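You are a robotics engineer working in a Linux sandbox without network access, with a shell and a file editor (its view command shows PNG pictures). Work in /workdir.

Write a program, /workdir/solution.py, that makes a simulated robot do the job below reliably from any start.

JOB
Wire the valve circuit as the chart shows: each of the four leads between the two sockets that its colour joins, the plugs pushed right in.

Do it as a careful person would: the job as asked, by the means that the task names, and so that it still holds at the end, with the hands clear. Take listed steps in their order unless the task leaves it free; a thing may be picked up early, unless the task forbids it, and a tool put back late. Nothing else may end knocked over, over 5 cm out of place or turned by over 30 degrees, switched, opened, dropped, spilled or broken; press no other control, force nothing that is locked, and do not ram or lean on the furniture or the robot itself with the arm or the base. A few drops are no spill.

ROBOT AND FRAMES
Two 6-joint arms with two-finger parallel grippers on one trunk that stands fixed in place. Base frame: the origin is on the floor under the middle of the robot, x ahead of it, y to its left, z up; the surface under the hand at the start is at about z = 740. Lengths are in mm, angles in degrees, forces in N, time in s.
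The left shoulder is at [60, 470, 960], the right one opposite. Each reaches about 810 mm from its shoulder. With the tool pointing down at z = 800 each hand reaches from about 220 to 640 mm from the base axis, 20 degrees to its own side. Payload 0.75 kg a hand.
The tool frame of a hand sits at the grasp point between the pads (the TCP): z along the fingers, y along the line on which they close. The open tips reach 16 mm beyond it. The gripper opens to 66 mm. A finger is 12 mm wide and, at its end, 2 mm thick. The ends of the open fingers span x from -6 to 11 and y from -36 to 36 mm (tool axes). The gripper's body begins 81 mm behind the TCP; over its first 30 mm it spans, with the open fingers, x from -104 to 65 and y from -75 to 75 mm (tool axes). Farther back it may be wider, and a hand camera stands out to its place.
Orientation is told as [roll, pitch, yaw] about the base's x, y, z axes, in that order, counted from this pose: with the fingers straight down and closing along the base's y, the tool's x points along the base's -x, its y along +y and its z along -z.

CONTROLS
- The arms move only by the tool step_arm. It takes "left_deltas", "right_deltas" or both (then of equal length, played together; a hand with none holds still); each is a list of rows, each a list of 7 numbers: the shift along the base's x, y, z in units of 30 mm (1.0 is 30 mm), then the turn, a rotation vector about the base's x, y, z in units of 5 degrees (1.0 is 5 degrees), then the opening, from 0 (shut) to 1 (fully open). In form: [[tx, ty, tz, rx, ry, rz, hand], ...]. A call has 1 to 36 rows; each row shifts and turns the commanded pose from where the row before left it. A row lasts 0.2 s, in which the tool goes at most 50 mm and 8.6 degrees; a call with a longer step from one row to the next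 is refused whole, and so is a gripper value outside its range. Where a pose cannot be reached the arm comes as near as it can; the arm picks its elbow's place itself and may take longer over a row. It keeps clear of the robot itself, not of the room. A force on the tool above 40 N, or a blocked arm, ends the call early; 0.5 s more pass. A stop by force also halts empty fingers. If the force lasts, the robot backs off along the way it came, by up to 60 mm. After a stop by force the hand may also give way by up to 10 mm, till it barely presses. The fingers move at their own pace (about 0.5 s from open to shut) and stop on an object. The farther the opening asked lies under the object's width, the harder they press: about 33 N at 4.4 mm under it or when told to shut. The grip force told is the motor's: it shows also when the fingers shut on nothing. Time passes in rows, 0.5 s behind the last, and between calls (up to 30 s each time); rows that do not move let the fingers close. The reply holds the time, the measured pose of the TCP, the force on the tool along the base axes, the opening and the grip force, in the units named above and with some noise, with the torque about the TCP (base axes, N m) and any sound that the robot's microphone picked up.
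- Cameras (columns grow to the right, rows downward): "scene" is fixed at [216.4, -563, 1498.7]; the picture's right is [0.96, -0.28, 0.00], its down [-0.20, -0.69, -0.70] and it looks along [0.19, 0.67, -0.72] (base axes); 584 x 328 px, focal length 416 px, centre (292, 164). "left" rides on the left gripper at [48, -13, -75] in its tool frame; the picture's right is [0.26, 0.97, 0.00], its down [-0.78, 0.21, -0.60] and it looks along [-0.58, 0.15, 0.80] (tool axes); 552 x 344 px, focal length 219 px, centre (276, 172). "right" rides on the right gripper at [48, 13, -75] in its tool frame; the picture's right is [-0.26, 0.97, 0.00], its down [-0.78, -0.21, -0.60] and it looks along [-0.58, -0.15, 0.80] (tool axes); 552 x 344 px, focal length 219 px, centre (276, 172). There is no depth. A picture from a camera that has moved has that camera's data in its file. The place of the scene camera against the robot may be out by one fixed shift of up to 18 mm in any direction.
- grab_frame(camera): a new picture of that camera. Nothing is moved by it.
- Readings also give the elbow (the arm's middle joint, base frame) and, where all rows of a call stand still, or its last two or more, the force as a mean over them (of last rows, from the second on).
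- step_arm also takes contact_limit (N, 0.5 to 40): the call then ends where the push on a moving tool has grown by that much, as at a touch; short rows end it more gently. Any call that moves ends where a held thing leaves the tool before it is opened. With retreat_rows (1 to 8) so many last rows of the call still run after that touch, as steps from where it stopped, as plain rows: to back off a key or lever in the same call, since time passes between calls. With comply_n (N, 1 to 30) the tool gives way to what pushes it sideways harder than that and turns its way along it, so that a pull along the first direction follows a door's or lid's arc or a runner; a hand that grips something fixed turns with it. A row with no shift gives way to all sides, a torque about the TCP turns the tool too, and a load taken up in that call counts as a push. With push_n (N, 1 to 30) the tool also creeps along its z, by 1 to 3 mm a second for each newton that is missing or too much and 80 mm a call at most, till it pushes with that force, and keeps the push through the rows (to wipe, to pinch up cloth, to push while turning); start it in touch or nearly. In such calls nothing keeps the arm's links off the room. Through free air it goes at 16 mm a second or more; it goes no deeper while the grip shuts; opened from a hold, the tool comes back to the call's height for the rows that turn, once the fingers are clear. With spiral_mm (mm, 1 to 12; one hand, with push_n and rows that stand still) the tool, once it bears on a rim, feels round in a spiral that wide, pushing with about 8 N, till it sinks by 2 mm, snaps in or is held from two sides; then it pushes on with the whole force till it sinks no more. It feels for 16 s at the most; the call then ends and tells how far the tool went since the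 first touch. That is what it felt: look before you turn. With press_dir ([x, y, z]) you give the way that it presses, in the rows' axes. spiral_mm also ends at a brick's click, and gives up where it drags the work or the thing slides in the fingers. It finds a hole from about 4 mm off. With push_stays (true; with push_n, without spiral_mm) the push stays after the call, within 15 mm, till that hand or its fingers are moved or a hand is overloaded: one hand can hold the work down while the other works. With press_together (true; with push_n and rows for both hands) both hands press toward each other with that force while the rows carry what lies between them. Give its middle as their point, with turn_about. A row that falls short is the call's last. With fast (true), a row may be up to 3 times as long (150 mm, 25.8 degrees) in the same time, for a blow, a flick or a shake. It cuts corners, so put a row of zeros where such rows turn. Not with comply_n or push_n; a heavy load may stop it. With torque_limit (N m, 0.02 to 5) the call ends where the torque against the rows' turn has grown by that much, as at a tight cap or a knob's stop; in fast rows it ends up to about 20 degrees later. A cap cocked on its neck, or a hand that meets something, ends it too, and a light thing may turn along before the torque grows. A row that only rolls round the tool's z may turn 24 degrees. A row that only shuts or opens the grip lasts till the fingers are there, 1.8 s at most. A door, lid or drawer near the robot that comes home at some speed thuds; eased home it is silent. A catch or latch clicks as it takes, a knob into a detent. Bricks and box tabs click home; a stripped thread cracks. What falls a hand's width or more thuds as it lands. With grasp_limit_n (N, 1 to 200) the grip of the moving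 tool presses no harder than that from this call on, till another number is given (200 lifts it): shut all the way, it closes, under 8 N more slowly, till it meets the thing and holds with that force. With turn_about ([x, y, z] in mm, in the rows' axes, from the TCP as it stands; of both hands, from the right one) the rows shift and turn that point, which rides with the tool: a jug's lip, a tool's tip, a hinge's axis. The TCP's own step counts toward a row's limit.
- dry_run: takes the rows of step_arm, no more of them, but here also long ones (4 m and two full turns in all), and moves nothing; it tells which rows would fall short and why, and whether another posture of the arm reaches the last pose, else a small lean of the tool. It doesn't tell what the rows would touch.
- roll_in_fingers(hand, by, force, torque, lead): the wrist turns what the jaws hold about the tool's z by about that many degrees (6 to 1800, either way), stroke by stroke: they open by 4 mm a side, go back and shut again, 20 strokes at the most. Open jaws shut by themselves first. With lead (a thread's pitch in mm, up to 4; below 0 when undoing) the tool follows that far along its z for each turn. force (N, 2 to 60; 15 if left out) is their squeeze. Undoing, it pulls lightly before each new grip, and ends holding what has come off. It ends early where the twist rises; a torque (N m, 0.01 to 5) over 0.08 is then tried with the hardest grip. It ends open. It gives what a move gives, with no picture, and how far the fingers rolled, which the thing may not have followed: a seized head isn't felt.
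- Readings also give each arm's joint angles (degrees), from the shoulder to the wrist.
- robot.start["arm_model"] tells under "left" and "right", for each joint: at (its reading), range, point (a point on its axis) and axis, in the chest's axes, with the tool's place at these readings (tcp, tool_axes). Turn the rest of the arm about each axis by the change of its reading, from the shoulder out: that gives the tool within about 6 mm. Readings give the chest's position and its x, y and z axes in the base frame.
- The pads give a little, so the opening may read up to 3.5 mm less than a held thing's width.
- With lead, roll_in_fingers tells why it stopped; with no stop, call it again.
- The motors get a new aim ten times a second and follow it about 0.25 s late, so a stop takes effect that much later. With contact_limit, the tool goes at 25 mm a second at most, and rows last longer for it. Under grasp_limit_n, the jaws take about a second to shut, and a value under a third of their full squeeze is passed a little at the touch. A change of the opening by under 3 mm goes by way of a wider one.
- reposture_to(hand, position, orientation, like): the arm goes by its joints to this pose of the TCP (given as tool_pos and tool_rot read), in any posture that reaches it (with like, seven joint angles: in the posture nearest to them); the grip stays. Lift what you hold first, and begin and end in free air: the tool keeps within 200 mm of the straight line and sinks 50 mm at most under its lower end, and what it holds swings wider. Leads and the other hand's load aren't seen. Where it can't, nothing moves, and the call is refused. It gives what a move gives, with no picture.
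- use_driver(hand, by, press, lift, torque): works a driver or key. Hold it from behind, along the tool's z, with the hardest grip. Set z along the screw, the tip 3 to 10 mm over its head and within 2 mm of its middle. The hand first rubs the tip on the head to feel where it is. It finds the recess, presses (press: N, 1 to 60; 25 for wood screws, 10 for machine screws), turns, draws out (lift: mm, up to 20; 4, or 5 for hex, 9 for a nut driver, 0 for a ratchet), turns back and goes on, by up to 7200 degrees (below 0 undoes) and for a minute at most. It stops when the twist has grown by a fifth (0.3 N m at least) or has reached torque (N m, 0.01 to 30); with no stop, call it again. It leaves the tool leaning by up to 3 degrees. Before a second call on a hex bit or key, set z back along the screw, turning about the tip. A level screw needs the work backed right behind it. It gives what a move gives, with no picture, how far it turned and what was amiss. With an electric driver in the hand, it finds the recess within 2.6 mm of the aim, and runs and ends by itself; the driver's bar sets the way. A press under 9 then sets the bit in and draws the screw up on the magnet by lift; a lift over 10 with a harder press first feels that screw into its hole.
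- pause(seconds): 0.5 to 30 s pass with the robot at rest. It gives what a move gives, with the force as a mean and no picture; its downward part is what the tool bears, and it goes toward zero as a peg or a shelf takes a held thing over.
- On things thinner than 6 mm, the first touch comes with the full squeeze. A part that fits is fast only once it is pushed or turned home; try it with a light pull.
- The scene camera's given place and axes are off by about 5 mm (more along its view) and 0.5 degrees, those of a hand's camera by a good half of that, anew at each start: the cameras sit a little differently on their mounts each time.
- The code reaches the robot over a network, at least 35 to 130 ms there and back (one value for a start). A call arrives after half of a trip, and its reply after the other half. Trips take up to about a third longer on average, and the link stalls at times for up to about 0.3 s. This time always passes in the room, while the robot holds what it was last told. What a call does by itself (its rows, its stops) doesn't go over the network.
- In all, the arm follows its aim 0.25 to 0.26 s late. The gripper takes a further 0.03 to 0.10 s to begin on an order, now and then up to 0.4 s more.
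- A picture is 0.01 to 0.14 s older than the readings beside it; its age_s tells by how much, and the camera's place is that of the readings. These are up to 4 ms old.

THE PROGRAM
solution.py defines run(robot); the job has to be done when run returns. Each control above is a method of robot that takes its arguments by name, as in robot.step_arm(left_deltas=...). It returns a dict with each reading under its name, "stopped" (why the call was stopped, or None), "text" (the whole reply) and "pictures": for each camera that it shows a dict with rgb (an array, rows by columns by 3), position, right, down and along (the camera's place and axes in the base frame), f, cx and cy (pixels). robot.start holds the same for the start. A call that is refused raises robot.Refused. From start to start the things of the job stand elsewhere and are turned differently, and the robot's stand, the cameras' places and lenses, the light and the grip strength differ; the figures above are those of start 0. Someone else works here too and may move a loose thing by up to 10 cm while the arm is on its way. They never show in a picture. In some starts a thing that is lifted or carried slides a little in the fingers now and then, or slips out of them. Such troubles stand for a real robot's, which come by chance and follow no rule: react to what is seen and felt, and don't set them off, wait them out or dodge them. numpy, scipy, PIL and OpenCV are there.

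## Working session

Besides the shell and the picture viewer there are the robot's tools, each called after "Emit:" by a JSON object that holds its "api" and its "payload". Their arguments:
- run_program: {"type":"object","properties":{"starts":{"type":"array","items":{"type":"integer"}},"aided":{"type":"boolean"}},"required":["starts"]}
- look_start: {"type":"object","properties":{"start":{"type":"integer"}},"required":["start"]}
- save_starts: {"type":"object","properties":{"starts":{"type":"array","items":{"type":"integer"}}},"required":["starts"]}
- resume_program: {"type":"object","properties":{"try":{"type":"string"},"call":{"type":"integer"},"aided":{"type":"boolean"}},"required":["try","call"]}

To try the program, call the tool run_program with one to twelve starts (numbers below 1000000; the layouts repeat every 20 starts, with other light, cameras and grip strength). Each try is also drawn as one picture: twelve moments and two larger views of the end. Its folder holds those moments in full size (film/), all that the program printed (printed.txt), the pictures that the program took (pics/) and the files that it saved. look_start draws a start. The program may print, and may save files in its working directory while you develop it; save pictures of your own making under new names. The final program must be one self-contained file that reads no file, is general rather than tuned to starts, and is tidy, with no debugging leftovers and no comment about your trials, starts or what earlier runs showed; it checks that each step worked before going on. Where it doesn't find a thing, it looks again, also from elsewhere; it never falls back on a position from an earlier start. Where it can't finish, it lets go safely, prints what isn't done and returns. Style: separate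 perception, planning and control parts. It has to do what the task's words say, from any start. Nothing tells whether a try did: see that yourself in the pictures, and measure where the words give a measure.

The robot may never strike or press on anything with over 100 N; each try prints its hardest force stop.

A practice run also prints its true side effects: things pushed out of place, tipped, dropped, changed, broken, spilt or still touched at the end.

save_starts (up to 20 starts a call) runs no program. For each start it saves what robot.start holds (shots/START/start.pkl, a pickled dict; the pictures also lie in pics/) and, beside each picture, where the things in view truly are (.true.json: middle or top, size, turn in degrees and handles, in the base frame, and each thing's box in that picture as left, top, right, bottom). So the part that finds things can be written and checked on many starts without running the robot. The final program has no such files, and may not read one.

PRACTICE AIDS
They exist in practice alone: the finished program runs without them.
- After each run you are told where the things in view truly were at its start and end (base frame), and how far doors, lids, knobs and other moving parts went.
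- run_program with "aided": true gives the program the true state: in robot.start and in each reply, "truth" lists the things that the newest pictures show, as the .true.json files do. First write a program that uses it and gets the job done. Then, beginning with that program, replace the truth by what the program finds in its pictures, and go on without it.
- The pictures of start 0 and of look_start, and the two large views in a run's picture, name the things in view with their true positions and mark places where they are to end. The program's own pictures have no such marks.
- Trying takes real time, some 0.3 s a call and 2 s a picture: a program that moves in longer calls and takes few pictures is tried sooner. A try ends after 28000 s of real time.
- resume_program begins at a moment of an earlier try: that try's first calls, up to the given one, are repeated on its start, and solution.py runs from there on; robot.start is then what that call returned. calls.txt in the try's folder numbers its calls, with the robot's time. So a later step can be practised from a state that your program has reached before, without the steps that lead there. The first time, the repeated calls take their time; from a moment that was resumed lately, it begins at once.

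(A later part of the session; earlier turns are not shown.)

View /workdir/view/z.png

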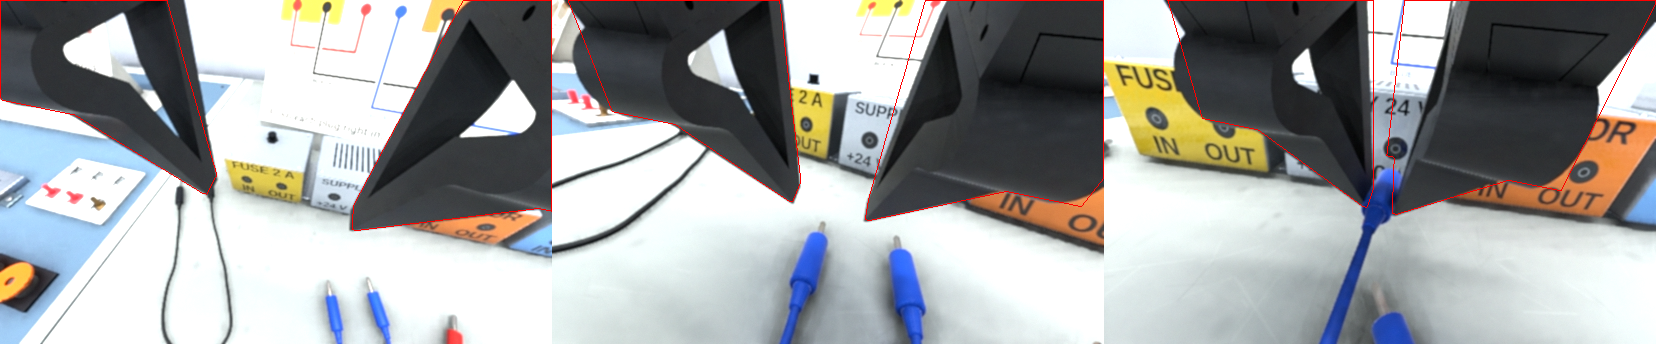

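```bash
cd /workdir && ls -la . src runs && cat build.py dev.py && cat src/a_head.py src/b_geom.py
```

```text
.:
total 684
drwxr-xr-x  9 agent agent   4096 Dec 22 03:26 .
drwxr-xr-x 22 root  root    4096 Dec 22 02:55 ..
drwxr-xr-x  2 agent agent   4096 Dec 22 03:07 __pycache__
-rw-r--r--  1 agent agent    179 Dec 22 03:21 build.py
-rw-r--r--  1 agent agent   2121 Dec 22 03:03 dev.py
-rw-r--r--  1 agent agent 565929 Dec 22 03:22 fits.pkl
-rw-r--r--  1 agent agent   1306 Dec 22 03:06 kin.py
-rw-r--r--  1 agent agent   2812 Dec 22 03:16 meas.py
-rw-r--r--  1 agent agent   2891 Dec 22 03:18 meas2.py
-rw-r--r--  1 agent agent    644 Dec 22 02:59 montage.py
-rw-r--r--  1 agent agent   9379 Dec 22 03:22 o.txt
drwxr-xr-x  2 agent agent   4096 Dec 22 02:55 pics
-rw-r--r--  1 agent agent    846 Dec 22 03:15 pics.py
-rw-r--r--  1 agent agent  27288 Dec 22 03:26 prog.py
drwxr-xr-x 10 agent agent   4096 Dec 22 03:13 runs
drwxr-xr-x 22 agent agent   4096 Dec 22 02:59 shots
-rw-r--r--  1 agent agent    864 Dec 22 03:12 solution.py
drwxr-xr-x  2 agent agent   4096 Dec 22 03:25 src
drwxr-xr-x  3 agent agent   4096 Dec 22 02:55 start0
-rw-r--r--  1 agent agent   2047 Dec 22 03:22 t_err.py
-rw-r--r--  1 agent agent   1722 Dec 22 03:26 t_fing.py
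-rw-r--r--  1 agent agent   1522 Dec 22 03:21 t_geo.py
-rw-r--r--  1 agent agent   2110 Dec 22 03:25 t_plug.py
-rw-r--r--  1 agent agent   1463 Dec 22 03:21 t_rail.py
drwxr-xr-x  2 agent agent   4096 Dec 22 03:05 view

runs:
total 40
drwxr-xr-x 10 agent agent 4096 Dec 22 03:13 .
drwxr-xr-x  9 agent agent 4096 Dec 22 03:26 ..
drwxr-xr-x  3 agent agent 4096 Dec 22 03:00 002_start4
drwxr-xr-x  4 agent agent 4096 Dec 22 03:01 003_start4
drwxr-xr-x  4 agent agent 4096 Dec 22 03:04 004_start4
drwxr-xr-x  4 agent agent 4096 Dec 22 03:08 005_start4
drwxr-xr-x  4 agent agent 4096 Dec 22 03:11 006_start4
drwxr-xr-x  4 agent agent 4096 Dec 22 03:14 007_start0
drwxr-xr-x  4 agent agent 4096 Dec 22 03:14 007_start2
drwxr-xr-x  4 agent agent 4096 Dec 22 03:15 007_start9

src:
total 44
drwxr-xr-x 2 agent agent  4096 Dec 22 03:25 .
drwxr-xr-x 9 agent agent  4096 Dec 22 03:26 ..
-rw-r--r-- 1 agent agent  1553 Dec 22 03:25 a_head.py
-rw-r--r-- 1 agent agent   965 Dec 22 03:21 b_geom.py
-rw-r--r-- 1 agent agent 12229 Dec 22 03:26 c_vis.py
-rw-r--r-- 1 agent agent  7766 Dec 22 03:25 d_plug.py
-rw-r--r-- 1 agent agent  4775 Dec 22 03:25 e_model.py
import glob
def source(): return ''.join(open(f).read() for f in sorted(glob.glob('/workdir/src/*.py')))
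if __name__=='__main__':
    open('/workdir/prog.py','w').write(source())
import numpy as np, time, pickle
from scipy.spatial.transform import Rotation as Rot
R0=np.diag([-1.,1,-1])
def rmat(rpy): return Rot.from_euler('xyz',rpy,degrees=True).as_matrix()@R0
def rpy(R): return Rot.from_matrix(R@R0).as_euler('xyz',degrees=True)
np.set_printoptions(precision=1,suppress=True,linewidth=200)
class Dev:
    def __init__(s,robot):
        s.r=robot; s.st=robot.start; s.log=[dict(s.st,kind='start')]
        s.cmd={k:[np.array(s.st[k+'_tool_pos']),rmat(s.st[k+'_tool_rot'])] for k in('left','right')}
        s.op={k:min(1,s.st[k+'_opening']/66) for k in('left','right')}
    def pos(s,k): return np.array(s.st[k+'_tool_pos'])
    def rot(s,k): return rmat(s.st[k+'_tool_rot'])
    def show(s,k,tag=''):
        st=s.st
        print(tag,k[0],'cmd',s.cmd[k][0],rpy(s.cmd[k][1]),'at',s.pos(k),np.array(st[k+'_tool_rot']),'F',np.array(st.get(k+'_mean force',st[k+'_wrist_force'])),'op',st[k+'_opening'],st[k+'_grip_force'],st['stopped'] or '',st['time_s'])
    def go(s,k,p=None,a=None,op=None,extra=2,step=30,quiet=False,**kw):
        p0,r0=s.cmd[k]
        p=p0 if p is None else np.array(p,float); r=r0 if a is None else (rmat(a) if np.size(a)==3 else a)
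        if op is not None: s.op[k]=op
        dp=p-p0; dr=Rot.from_matrix(r@r0.T).as_rotvec(degrees=True)
        n=int(max(1,np.ceil(np.linalg.norm(dp)/step),np.ceil(np.linalg.norm(dr)/7)))
        rows=[list(dp/n/30)+list(dr/n/5)+[s.op[k]]]*n+[[0]*6+[s.op[k]]]*extra
        s.st=s.r.step_arm(**{k+'_deltas':rows},**kw)
        s.cmd[k]=[p,r]
        if not quiet: s.show(k)
        s.log.append(dict(s.st,kind='move',cmd=(k,p,r)))
        if s.st['stopped']: s.cmd[k]=[s.pos(k),s.rot(k)]
        return s.st
    def by(s,k,d,**kw): return s.go(k,s.cmd[k][0]+np.array(d,float),**kw)
    def pic(s,k,tag=''):
        g=s.r.grab_frame(camera=k)
        e=dict(s.st,kind='pic',cam=k,tag=tag); e.update(pictures=g['pictures'],truth=g.get('truth'))
        s.log.append(e); return e
    def plugs(s,col):
        return [t for t in s.log[-1].get('truth') or [] if t['name']==col+' plug']
    def save(s): pickle.dump(s.log,open('log.pkl','wb'))
"""Wire the valve circuit: plug each lead into the two sockets that the chart gives for its colour.

The file has four parts: geometry, perception, planning and control. Lengths are in mm.
"""
import itertools
from dataclasses import dataclass, field

import cv2
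import numpy as np
from scipy import ndimage
from scipy.linalg import block_diag
from scipy.spatial.transform import Rotation

# ======================================================================================
# Geometry: the robot, the rail of modules and a plug
# ======================================================================================

TABLE_Z = 740.0
SIDES = {"left": 1, "right": -1}
FULL_OPENING = 66.0
TOOL_DOWN = np.diag([-1.0, 1.0, -1.0])

# The rail's frame lies in the modules' fronts, in the middle of the row of sockets:
# x into the fronts, y to the left, z up.
MODULE_Y = 124.0 * np.array([1.5, 0.5, -0.5, -1.5])
SOCKET_Y = (MODULE_Y[:, None] + 51.6 * np.array([0.5, -0.5])).ravel()
SOCKETS = np.column_stack([np.zeros(8), SOCKET_Y, np.zeros(8)])
SOCKET_HEIGHT = 38.0
SOCKET_RADIUS = 8.25
FACE_DEPTH, FACE_HALF_WIDTH, FACE_TOP, FACE_BOTTOM = 0.4, 54.4, 36.5, -32.3

# A plug's frame lies in the middle of its body, with x toward the pin. Parts are (x, radius) rings.
PLUG_RADIUS, BODY_FRONT, PIN_TIP = 6.5, 15.0, 33.0
PLUG_BODY = ((-15.0, 5.9), (-14.4, PLUG_RADIUS), (14.0, PLUG_RADIUS), (BODY_FRONT, 5.5))
PLUG_SLEEVE = ((-26.0, 3.0), (-15.0, 4.3))
PLUG_PIN = ((BODY_FRONT, 2.0), (31.0, 2.0), (PIN_TIP, 0.9))
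COLOURS = ("red", "black", "blue", "green")


def rotation(vector):
    """Matrix of a rotation vector in degrees."""
    return Rotation.from_rotvec(vector, degrees=True).as_matrix()


def rotation_vector(matrix):
    return Rotation.from_matrix(matrix).as_rotvec(degrees=True)


def unit(vectors):
    return vectors / np.maximum(np.linalg.norm(vectors, axis=-1, keepdims=True), 1e-9)


@dataclass
class Pose:
    R: np.ndarray
    p: np.ndarray

    def __matmul__(self, other):
        return Pose(self.R @ other.R, self.R @ other.p + self.p)

    def __call__(self, points):
        return np.asarray(points) @ self.R.T + self.p

    def inverse(self):
        return Pose(self.R.T, -self.R.T @ self.p)

    def moved(self, step):
        """Shifted by step[:3] and turned about its own origin by step[3:], in the outer axes."""
        return Pose(rotation(step[3:]) @ self.R, self.p + step[:3])

    def step_to(self, other):
        return np.r_[other.p - self.p, rotation_vector(other.R @ self.R.T)]
```

```bash
cd /workdir && cat src/c_vis.py
```

```text
# ======================================================================================
# Perception
# ======================================================================================

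class Picture:
    """One camera picture. Pixel coordinates are array indices (column, row)."""

    def __init__(self, data):
        self.rgb = data["rgb"].astype(np.float32)
        self.f = data["f"]
        self.centre = np.array([data["cx"], data["cy"]]) - 0.5
        axes = np.column_stack([data["right"], data["down"], data["along"]])
        self.read_pose = Pose(Rotation.from_matrix(axes).as_matrix(), np.array(data["position"], float))
        self.hidden = np.zeros(self.rgb.shape[:2], np.float32)

    def project(self, camera, points):
        local = (points - camera.p) @ camera.R
        return self.f * local[..., :2] / np.maximum(local[..., 2:], 1.0) + self.centre

    def on_level(self, camera, pixels, z):
        """Where the pixels' rays meet the level z."""
        rays = np.concatenate([(pixels - self.centre) / self.f, np.ones_like(pixels[..., :1])], axis=-1) @ camera.R.T
        return camera.p + rays * ((z - camera.p[2]) / np.minimum(rays[..., 2:], -1e-3))

    def pose_jacobian(self, camera, points, pivot=None):
        """Change of the points' pixels, (n, 2, 6), as the camera shifts and turns about the pivot or itself."""
        offset = points - (camera.p if pivot is None else pivot)
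        local = (points - camera.p) @ camera.R
        depth = np.maximum(local[:, 2], 1.0)
        lens = np.zeros((len(points), 2, 3))
        lens[:, 0, 0] = lens[:, 1, 1] = 1.0
        lens[:, :, 2] = -local[:, :2] / depth[:, None]
        by_point = lens @ camera.R.T * (self.f / depth)[:, None, None]
        return np.concatenate([-by_point, np.radians(np.cross(by_point, offset[:, None]))], axis=2)

    def sample(self, pixels, image=None, outside=0.0):
        image = self.rgb if image is None else image
        flat = np.clip(pixels, -1e4, 1e4).astype(np.float32).reshape(-1, pixels.shape[-2], 2)
        values = cv2.remap(image, flat, None, cv2.INTER_LINEAR, borderValue=(outside,) * 3)
        return values.reshape(pixels.shape[:-1] + image.shape[2:])

    def shows(self, pixels):
        """Which pixels lie in the picture and not behind the hand's own fingers."""
        return self.sample(pixels, self.hidden, outside=1.0) < 0.01


def find_edges(picture, pixels, normals, reach, accept):
    """Along each normal, the offset of the strongest edge whose two sides pass accept(inner, outer)."""
    half = int(np.ceil(2 * reach)) + 1
    offsets = 0.5 * np.arange(-half - 5, half + 6)
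    line = pixels[:, None] + normals[:, None] * offsets[:, None]
    colours = ndimage.gaussian_filter1d(picture.sample(line), 0.8, axis=1)
    shown = picture.shows(line)
    slope = np.linalg.norm(colours[:, 6:-4] - colours[:, 4:-6], axis=2)
    usable = accept(colours[:, :-10], colours[:, 10:]) & shown[:, :-10] & shown[:, 10:]
    peak = (slope[:, 1:-1] >= slope[:, :-2]) & (slope[:, 1:-1] > slope[:, 2:]) & usable[:, 1:-1]
    middle = offsets[6:-6]
    score = np.where(peak, slope[:, 1:-1] * np.exp(-0.7 * (middle / reach) ** 2), 0.0)
    best, rows = score.argmax(axis=1), np.arange(len(pixels))
    before, at, after = (slope[rows, best + k] for k in range(3))
    shift = 0.25 * (after - before) / np.maximum(2 * at - before - after, 1e-6)
    return middle[best] + np.clip(shift, -0.25, 0.25), score[rows, best] > 3.0


def outward_normals(pixels, along, outward):
    """Unit normals of an outline in the picture, from neighbours along it and just outside it."""
    tangent = unit(along - pixels)
    normals = np.column_stack([tangent[:, 1], -tangent[:, 0]])
    return normals * np.sign(((outward - pixels) * normals).sum(axis=1))[:, None]


def face_grid(y, z):
    yy, zz = np.meshgrid(y, z)
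    return np.stack([np.zeros_like(yy), yy, zz], axis=-1)


def socket_candidates(picture, camera):
    """Pixels of round dark spots of a socket's size near the row; camera is in the rail's frame."""
    pixels = picture.project(camera, face_grid(np.arange(-420.0, 420.0), np.arange(-100.0, 100.0)))
    bright = cv2.GaussianBlur(picture.sample(pixels).max(axis=2), (0, 0), 0.8)

    def ring(radius, count):
        angles = np.linspace(0, 2 * np.pi, count, endpoint=False)
        return [np.roll(bright, (round(radius * np.sin(a)), round(radius * np.cos(a))), (0, 1)) for a in angles]

    around = np.min(ring(11.5, 16), axis=0)
    spot = np.max(ring(5.0, 8) + [bright], axis=0)
    score = cv2.GaussianBlur((around - spot) / (around + 25.0), (0, 0), 1.0)
    peaks = (score > 0.13) & (score == ndimage.maximum_filter(score, 15)) & picture.shows(pixels)
    return pixels[peaks][np.argsort(-score[peaks])[:14]]


def fit_to_sockets(picture, prior, spread, sockets, pixels, noise=1.2):
    """Camera pose that puts the given sockets on the given pixels, and its cost."""
    camera, weight = prior, np.linalg.inv(spread)
    for _ in range(3):
        jacobian = picture.pose_jacobian(camera, SOCKETS[sockets]).reshape(-1, 6) / noise
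        miss = (pixels - picture.project(camera, SOCKETS[sockets])).ravel() / noise
        covariance = np.linalg.inv(weight + jacobian.T @ jacobian)
        camera = camera.moved(covariance @ (jacobian.T @ miss + weight @ camera.step_to(prior)))
        if camera.p[0] > -20 or ((SOCKETS[sockets] - camera.p) @ camera.R[:, 2]).min() < 20:
            return prior, np.inf
    miss = (pixels - picture.project(camera, SOCKETS[sockets])).ravel() / noise
    away = prior.step_to(camera)
    return camera, miss @ miss + away @ weight @ away


def match_sockets(picture, prior, spread):
    """Rough camera pose from the dark spots that best fit the row of sockets, or None."""
    spots = socket_candidates(picture, prior)
    weight = np.linalg.inv(spread)
    expected = picture.project(prior, SOCKETS)
    jacobian = picture.pose_jacobian(prior, SOCKETS)
    gate = np.linalg.inv(jacobian @ spread @ jacobian.transpose(0, 2, 1) + 4 * np.eye(2))
    gaps = spots[:, None] - expected
    pairs = [tuple(pair) for pair in np.argwhere(np.einsum("ski,kij,skj->sk", gaps, gate, gaps) < 25)]
    best, tried = None, set()
    for (a, i), (b, j) in itertools.combinations(pairs, 2):
        if a == b or i == j or abs(i - j) > 3 or any({(a, i), (b, j)} <= known for known in tried):
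            continue
        matches = {(a, i), (b, j)}
        for _ in range(3):
            spot_index, sockets = np.array(sorted(matches)).T
            camera, cost = fit_to_sockets(picture, prior, spread, sockets, spots[spot_index])
            seen = picture.project(camera, SOCKETS)
            distance = np.linalg.norm(spots[:, None] - seen, axis=2)
            size = SOCKET_RADIUS * picture.f / np.linalg.norm(SOCKETS - camera.p, axis=1)
            grown = {(distance[:, k].argmin(), k) for k in range(8) if distance[:, k].min() < 0.8 * size[k]}
            if cost > 40 or len(grown) <= len(matches):
                break
            matches = grown
        tried.add(frozenset(matches))
        clear = picture.shows(seen[:, None] + 1.6 * size[:, None, None] * np.array([[1, 0], [0, 1], [-1, 0], [0, -1]]))
        bare = clear.all(axis=1) & (picture.sample(seen[None])[0].max(axis=1) > 110)
        bare[sockets] = False
        score = 12 * len(sockets) - 12 * bare.sum() - cost
        if best is None or score > best[0]:
            best = (score, camera)
    return best[1] if best is not None and best[0] > 8 else None


def rail_outline():
    """Points on the sockets' rims and the fronts' borders: place, way outward, module, socket or -1."""
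    rows = []
    for k, socket in enumerate(SOCKETS):
        for angle in np.linspace(0, 2 * np.pi, 20, endpoint=False):
            out = np.array([0, np.cos(angle), np.sin(angle)])
            rows.append((socket + SOCKET_RADIUS * out, out, k // 2, k))
    for m, middle in enumerate(MODULE_Y):
        for y in middle + np.linspace(-50, 50, 16):
            rows += [([FACE_DEPTH, y, FACE_TOP], [0, 0, 1], m, -1), ([FACE_DEPTH, y, FACE_BOTTOM], [0, 0, -1], m, -1)]
        for z, side in itertools.product(np.linspace(-27, 31, 10), (1, -1)):
            rows.append(([FACE_DEPTH, middle + side * FACE_HALF_WIDTH, z], [0, side, 0], m, -1))
    return tuple(np.array(column) for column in zip(*rows))


RAIL_POINTS, RAIL_OUTWARD, RAIL_MODULE, RAIL_SOCKET = rail_outline()


def face_colours(picture, camera):
    """Ground colour of each module's front; NaN where too little of it shows."""
    colours = np.full((4, 3), np.nan)
    for m, middle in enumerate(MODULE_Y):
        pixels = picture.project(camera, face_grid(middle + np.linspace(-48, 48, 33), np.linspace(-27, 31, 20)))
        values = picture.sample(pixels)[picture.shows(pixels)]
        values = values[values.max(axis=1) > 85]
        if len(values) >= 20:
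            colours[m] = np.median(values, axis=0)
    return colours


def like_colour(colours, wanted, tolerance):
    """True where colours have the wanted hue and roughly its brightness."""
    level = colours.sum(axis=-1) / wanted.sum(axis=-1)
    hue = np.linalg.norm(unit(colours) - unit(wanted), axis=-1)
    return (hue < tolerance) & (level > 0.6) & (level < 1.5)


@dataclass
class RailFit:
    camera: Pose              # in the rail's frame
    measured: Pose            # the same, from this picture alone
    covariance: np.ndarray    # of the measured pose
    sockets: np.ndarray       # share of each socket's rim that was found
    edges: int


def track_rail(picture, prior, spread, start=None):
    """Camera pose in the rail's frame from the outlines of the sockets and the fronts, or None."""
    camera = start or prior
    blur = np.zeros(2)    # how far the lens moves the borders and the rims outward, in pixels
    weight = np.linalg.inv(block_diag(spread, 0.25 ** 2 * np.eye(2)))
    on_socket = (RAIL_SOCKET >= 0)[:, None]
    for widest in (7.0, 4.0, 2.5, 2.0, 1.5):
        face = face_colours(picture, camera)[RAIL_MODULE][:, None]

        def accept(inner, outer):
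            rim = like_colour(outer, face, 0.16) & (inner.max(axis=2) < 0.72 * outer.max(axis=2))
            border = like_colour(inner, face, 0.13) & (np.linalg.norm(outer - inner, axis=2) > 22)
            return np.where(on_socket, rim, border)

        pixels = picture.project(camera, RAIL_POINTS)
        normals = outward_normals(pixels, picture.project(camera, RAIL_POINTS + np.cross([1, 0, 0], RAIL_OUTWARD)),
                                  picture.project(camera, RAIL_POINTS + RAIL_OUTWARD))
        offsets, found = find_edges(picture, pixels, normals, widest, accept)
        if found.sum() < 25:
            return None
        points, normals = RAIL_POINTS[found], normals[found]
        edges = pixels[found] + normals * offsets[found, None]
        rim, bottom = RAIL_SOCKET[found] >= 0, RAIL_OUTWARD[found, 2] < -0.5
        noise = np.where(rim, 0.35, np.where(bottom, 0.6, 1.0))
        for _ in range(4):
            miss = ((edges - picture.project(camera, points)) * normals).sum(axis=1) - blur[1 * rim]
            trust = 1 / (1 + (miss / (0.35 * widest)) ** 2) ** 2 / noise ** 2
            jacobian = np.einsum("ni,nij->nj", normals, picture.pose_jacobian(camera, points))
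            jacobian = np.column_stack([jacobian, ~rim, rim])
            covariance = np.linalg.inv(weight + jacobian.T * trust @ jacobian)
            step = covariance @ (jacobian.T @ (trust * miss) + weight @ np.r_[camera.step_to(prior), -blur])
            camera, blur = camera.moved(step[:6]), blur + step[6:]
    good = np.abs(miss) < 0.8
    rims = np.bincount(RAIL_SOCKET[found][good] + 1, minlength=9)[1:] / 20
    if good.mean() < 0.6 or good.sum() < 25:
        return None
    # The pose that the picture alone asks for, so that the prior is not counted twice.
    information = jacobian.T * trust @ jacobian + block_diag(np.diag([1e-4] * 3 + [1e-3] * 3), weight[6:, 6:])
    alone = np.linalg.inv(information)
    step = alone @ (jacobian.T @ (trust * miss) - np.r_[np.zeros(6), weight[6:, 6:] @ blur])
    fit = RailFit(camera, camera.moved(step[:6]), alone[:6, :6], rims, int(good.sum()))
    fit.debug = (np.flatnonzero(found), edges, miss)
    return fit
```

```bash
cd /workdir && cat src/d_plug.py src/e_model.py
```

```text
def colour_share(rgb, colour, ground):
    """How surely each pixel has a lead's colour, from 0 to 1; ground is the table's colour."""
    r, g, b = np.moveaxis((rgb + 6.0) / (ground + 6.0), -1, 0)
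    if colour == "red":
        lead = np.log(r / g) - np.maximum(np.log(g / b) - 0.25, 0.0) * 1.6
        return np.clip(lead / 0.9, 0, 1)
    if colour == "green":
        return np.clip(np.log(g / np.maximum(r, b)) / 0.55, 0, 1)
    if colour == "blue":
        return np.clip((np.log(b / np.maximum(r, g)) - 0.3) / 0.55, 0, 1)
    top, low = np.maximum(np.maximum(r, g), b), np.minimum(np.minimum(r, g), b)
    return np.clip((0.7 - top) / 0.36, 0, 1) * np.clip((0.26 - top + low) / 0.12, 0, 1)


def plug_rings(part):
    angles = np.linspace(0, 2 * np.pi, 28, endpoint=False)
    return np.concatenate([np.column_stack([np.full(28, x), r * np.cos(angles), r * np.sin(angles)]) for x, r in part])


def lying_plug(x, y, yaw):
    return Pose(rotation([0, 0, yaw]), np.array([x, y, TABLE_Z + PLUG_RADIUS]))


def hull_of(picture, camera, points):
    return cv2.convexHull(picture.project(camera, points).astype(np.float32))


def plug_outline(picture, camera, plug):
    """Points of the plug (its own frame) on the outline of body and sleeve, and their normals in the picture."""
    parts = [plug_rings(PLUG_BODY), plug_rings(PLUG_SLEEVE)]
    hulls = [hull_of(picture, camera, plug(part)) for part in parts]
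    points, normals = [], []
    for part, other in zip(parts, hulls[::-1]):
        pixels = picture.project(camera, plug(part))
        order = cv2.convexHull(pixels.astype(np.float32), returnPoints=False).ravel()
        for a, b in zip(order, np.roll(order, -1)):
            edge = pixels[b] - pixels[a]
            count = max(1, round(np.linalg.norm(edge) / 1.5))
            for share in (np.arange(count) + 0.5) / count:
                point = part[a] + share * (part[b] - part[a])
                if point[0] > -24 and cv2.pointPolygonTest(other, tuple(pixels[a] + share * edge), True) < -1.5:
                    points.append(point)
                    normals.append([edge[1], -edge[0]])
    return np.array(points).reshape(-1, 3), unit(np.array(normals).reshape(-1, 2))


@dataclass
class PlugFit:
    pose: Pose
    covariance: np.ndarray
    outline: float    # share of the outline that was found
    ends: int         # points found on the body's two ends


def fit_plug(picture, camera, colour, ground, prior, spread, reach=4.0, start=None):
    """Pose of a plug from its outline, or None."""
    def accept(inner, outer):
        clear = (colour_share(outer, colour, ground) < 0.45) & ((outer / ground).max(axis=-1) > 0.45)
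        return clear & (colour_share(inner, colour, ground) > 0.55)

    plug, blur = start or prior, 0.0
    weight = np.linalg.inv(block_diag(spread, 0.25 ** 2))
    for widest in (reach, 0.5 * reach + 0.75, 2.0, 1.5):
        points, normals = plug_outline(picture, camera, plug)
        if len(points) < 12:
            return None
        pixels = picture.project(camera, plug(points))
        offsets, found = find_edges(picture, pixels, normals, widest, accept)
        if found.sum() < 12:
            return None
        points, normals = points[found], normals[found]
        edges = pixels[found] + normals * offsets[found, None]
        for _ in range(4):
            miss = ((edges - picture.project(camera, plug(points))) * normals).sum(axis=1) - blur
            trust = 1 / (1 + (miss / (0.45 * widest)) ** 2) ** 2 / 0.6 ** 2
            jacobian = -np.einsum("ni,nij->nj", normals, picture.pose_jacobian(camera, plug(points), plug.p))
            jacobian = np.column_stack([jacobian, np.ones(len(points))])
            covariance = np.linalg.inv(weight + jacobian.T * trust @ jacobian)
            step = covariance @ (jacobian.T @ (trust * miss) + weight @ np.r_[plug.step_to(prior), -blur])
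            plug, blur = plug.moved(step[:6]), blur + step[6]
    good = np.abs(miss) < 0.9
    along = unit(picture.project(camera, plug([5.0, 0, 0])) - picture.project(camera, plug.p))
    fit = PlugFit(plug, covariance[:6, :6], good.sum() / len(found), int((np.abs(normals[good] @ along) > 0.6).sum()))
    fit.debug = (edges, miss, blur)
    return fit


def plug_likeness(picture, camera, own, foreign, centres, axes):
    """How well plugs lying at the centres along the axes explain the colour masks: 1 at best."""
    across = unit(np.cross(axes, centres - camera.p))
    sight = np.abs((unit(centres - camera.p) * axes).sum(axis=1))
    overhang = PLUG_RADIUS * sight / np.sqrt(1.001 - sight ** 2)

    def share(places, wanted, beyond=0.0):
        x, y = np.array(places, float).T
        x = x + beyond * overhang[:, None]
        pixels = picture.project(camera, centres[:, None] + x[..., None] * axes[:, None] + y[:, None] * across[:, None])
        value = picture.sample(pixels, own)
        known = picture.shows(pixels) * (1 - picture.sample(pixels, foreign) * wanted)
        return (((value if wanted else 1 - value) * known).sum(axis=1) + 0.5 * (1 - known).sum(axis=1)) / len(places)

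    body = share(list(itertools.product(range(-12, 13, 4), (-4.2, 0, 4.2))), True)
    sleeve = share([(-18, 0), (-21, 0), (-24, 0), (-28, 0)], True, -0.5)
    beside = share(list(itertools.product(range(-12, 13, 6), (-10, 10))), False)
    ahead = share(list(itertools.product((18.5, 22, 26), (-3.5, 0, 3.5))), False, 1.0)
    behind = share(list(itertools.product((-20, -24, -28), (-6.5, 6.5))), False, -1.0)
    return 1 - 1.6 * (1 - body) - 0.4 * (1 - sleeve) - 0.7 * (1 - beside) - 0.5 * (1 - ahead) - 0.35 * (1 - behind)


LYING_SPREAD = np.diag([8.0, 8.0, 0.8, 1.5, 1.5, 15.0]) ** 2


def find_plugs(picture, camera, colour, ground, allowed):
    """Fits of the plugs of a colour that lie on the table where allowed(points) holds, best first."""
    shares = {name: colour_share(picture.rgb, name, ground).astype(np.float32) for name in COLOURS}
    own = shares[colour]
    foreign = np.max([shares[name] for name in COLOURS if name != colour], axis=0)
    depth = cv2.distanceTransform(((own > 0.5) & (picture.hidden == 0)).astype(np.uint8), cv2.DIST_L2, 5)
    pixels = np.argwhere(depth > 2)[:, ::-1].astype(float)
    places = picture.on_level(camera, pixels, TABLE_Z + PLUG_RADIUS)
    thickness = depth[depth > 2] * ((places - camera.p) @ camera.R[:, 2]) / picture.f
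    cores = places[(thickness > 4.2) & (thickness < 14.0) & allowed(places)]
    cells = np.unique(np.round(cores[:, :2] / 2.0), axis=0)
    cells = np.unique((cells[:, None] + np.array([[0, 0], [2, 0], [-2, 0], [0, 2], [0, -2]])).reshape(-1, 2), axis=0)
    if not len(cells):
        return []
    centres = np.column_stack([2.0 * cells, np.full(len(cells), TABLE_Z + PLUG_RADIUS)])[:20000]
    yaws = np.arange(0.0, 360.0, 10.0)
    likeness = np.array([plug_likeness(picture, camera, own, foreign, centres,
                                       np.tile(rotation([0, 0, yaw])[:, 0], (len(centres), 1))) for yaw in yaws])
    best, best_yaw = likeness.max(axis=0), yaws[likeness.argmax(axis=0)]
    fits = []
    while best.max() > 0.3 and len(fits) < 4:
        k = best.argmax()
        guess = lying_plug(*centres[k, :2], best_yaw[k])
        reach = 3.0 * picture.f / np.linalg.norm(guess.p - camera.p) + 1.0
        fit = fit_plug(picture, camera, colour, ground, guess, LYING_SPREAD, reach)
        if fit is not None and fit.outline > 0.35:
            fit.likeness = plug_likeness(picture, camera, own, foreign, fit.pose.p[None], fit.pose.R[None, :, 0])[0]
            if fit.likeness > 0.3:
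                fits.append(fit)
        local = guess.inverse()(centres)
        best[(np.abs(local[:, 0]) < 26) & (np.abs(local[:, 1]) < 10)] = 0
    return sorted(fits, key=lambda fit: -fit.likeness)


class Kinematics:
    """An arm's six joints, in the base frame."""

    def __init__(self, model, chest):
        self.joints = [i for i, axis in enumerate(model["axis"]) if np.linalg.norm(axis) > 0.5]
        self.zero = np.array(model["at"])[self.joints]
        self.limits = np.array(model["range"])[self.joints]
        self.axes = unit(np.array(model["axis"])[self.joints]) @ chest.R.T
        self.points = chest(np.array(model["point"])[self.joints])
        self.tool = chest @ Pose(Rotation.from_matrix(np.transpose(model["tool_axes"])).as_matrix(),
                                 np.array(model["tcp"], float))

    def chain(self, q):
        """Tool pose, and the joints' axes and points."""
        turns = rotation(self.axes * (q - self.zero)[:, None])
        link, axes, points = Pose(np.eye(3), np.zeros(3)), [], []
        for turn, axis, point in zip(turns, self.axes, self.points):
            axes.append(link.R @ axis)
            points.append(link(point))
            link = link @ Pose(turn, point - turn @ point)
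        return link @ self.tool, np.array(axes), np.array(points)

    def pose(self, q):
        return self.chain(q)[0]

    def jacobian(self, q, point=None):
        """Shift of a point of the tool (mm) and turn of the tool (degrees) per degree of each joint."""
        tool, axes, points = self.chain(q)
        return np.vstack([np.radians(np.cross(axes, (tool.p if point is None else point) - points)).T, axes.T])

    def solve(self, goal, q):
        """Joint angles near q for the pose, or None."""
        for _ in range(40):
            tool, axes, points = self.chain(q)
            miss = tool.step_to(goal)
            if np.abs(miss).max() < 0.005:
                return q
            jacobian = np.vstack([np.radians(np.cross(axes, tool.p - points)).T, axes.T])
            step = np.linalg.solve(jacobian.T @ jacobian + 1e-3 * np.eye(6), jacobian.T @ miss)
            q = q + step * min(1.0, 20.0 / np.abs(step).max())
        return None


class Calibration:
    """Kalman estimate of the rail's place and of what the arms' readings leave out.

    Per arm these are the joints' zero errors, their bending under weight, and the camera's seat on the hand.
    """
    ARM_SPREAD = np.r_[1.5, 1.0, 1.0, 4.0, 3.0, 3.0, [0.4] * 2, [1.5] * 2, [2.0] * 3, [0.3] * 3]
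    PICTURE_NOISE = np.diag([0.5, 0.5, 0.5, 0.15, 0.15, 0.15]) ** 2

    def __init__(self, kinematics):
        self.kinematics = kinematics
        self.parts = {"left": slice(4, 20), "right": slice(20, 36)}
        self.state = np.r_[530.0, 0.0, TABLE_Z + SOCKET_HEIGHT, 0.0, np.zeros(32)]
        self.covariance = np.diag(np.r_[40.0, 100.0, 0.3, 6.0, self.ARM_SPREAD, self.ARM_SPREAD]) ** 2

    @property
    def rail(self):
        return self._rail(self.state)

    @staticmethod
    def _rail(state):
        return Pose(rotation([0, 0, state[3]]), state[:3])

    def joint_error(self, side, q, state=None):
        errors = (self.state if state is None else state)[self.parts[side]]
        arm = self.kinematics[side]
        load = arm.jacobian(q, arm.pose(q)([0, 0, -110.0]))[2] / 10.0
        return errors[:6] + np.r_[0, errors[6:10], 0] * load

    def true_tool(self, side, q, state=None):
        return self.kinematics[side].pose(q + self.joint_error(side, q, state))

    def true_mount(self, side, mount, state=None):
        return mount.moved((self.state if state is None else state)[self.parts[side]][10:])

    def _camera(self, side, q, mount, state):
        return self._rail(state).inverse() @ self.true_tool(side, q, state) @ self.true_mount(side, mount, state)

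    def _linearise(self, side, q, mount, state):
        camera = self._camera(side, q, mount, state)
        jacobian = np.zeros((6, len(state)))
        for k in np.r_[:4, self.parts[side]]:
            jacobian[:, k] = camera.step_to(self._camera(side, q, mount, state + 0.01 * np.eye(len(state))[k])) / 0.01
        return camera, jacobian

    def predict(self, side, q, mount):
        """The camera's pose in the rail's frame and its covariance."""
        camera, jacobian = self._linearise(side, q, mount, self.state)
        return camera, jacobian @ self.covariance @ jacobian.T + self.PICTURE_NOISE

    def learn(self, side, q, mount, camera, covariance):
        state = self.state
        for _ in range(3):
            expected, jacobian = self._linearise(side, q, mount, state)
            total = jacobian @ self.covariance @ jacobian.T + covariance + self.PICTURE_NOISE
            gain = self.covariance @ jacobian.T @ np.linalg.inv(total)
            state = self.state + gain @ (expected.step_to(camera) + jacobian @ (state - self.state))
        self.state = state
        self.covariance = self.covariance - gain @ total @ gain.T
```

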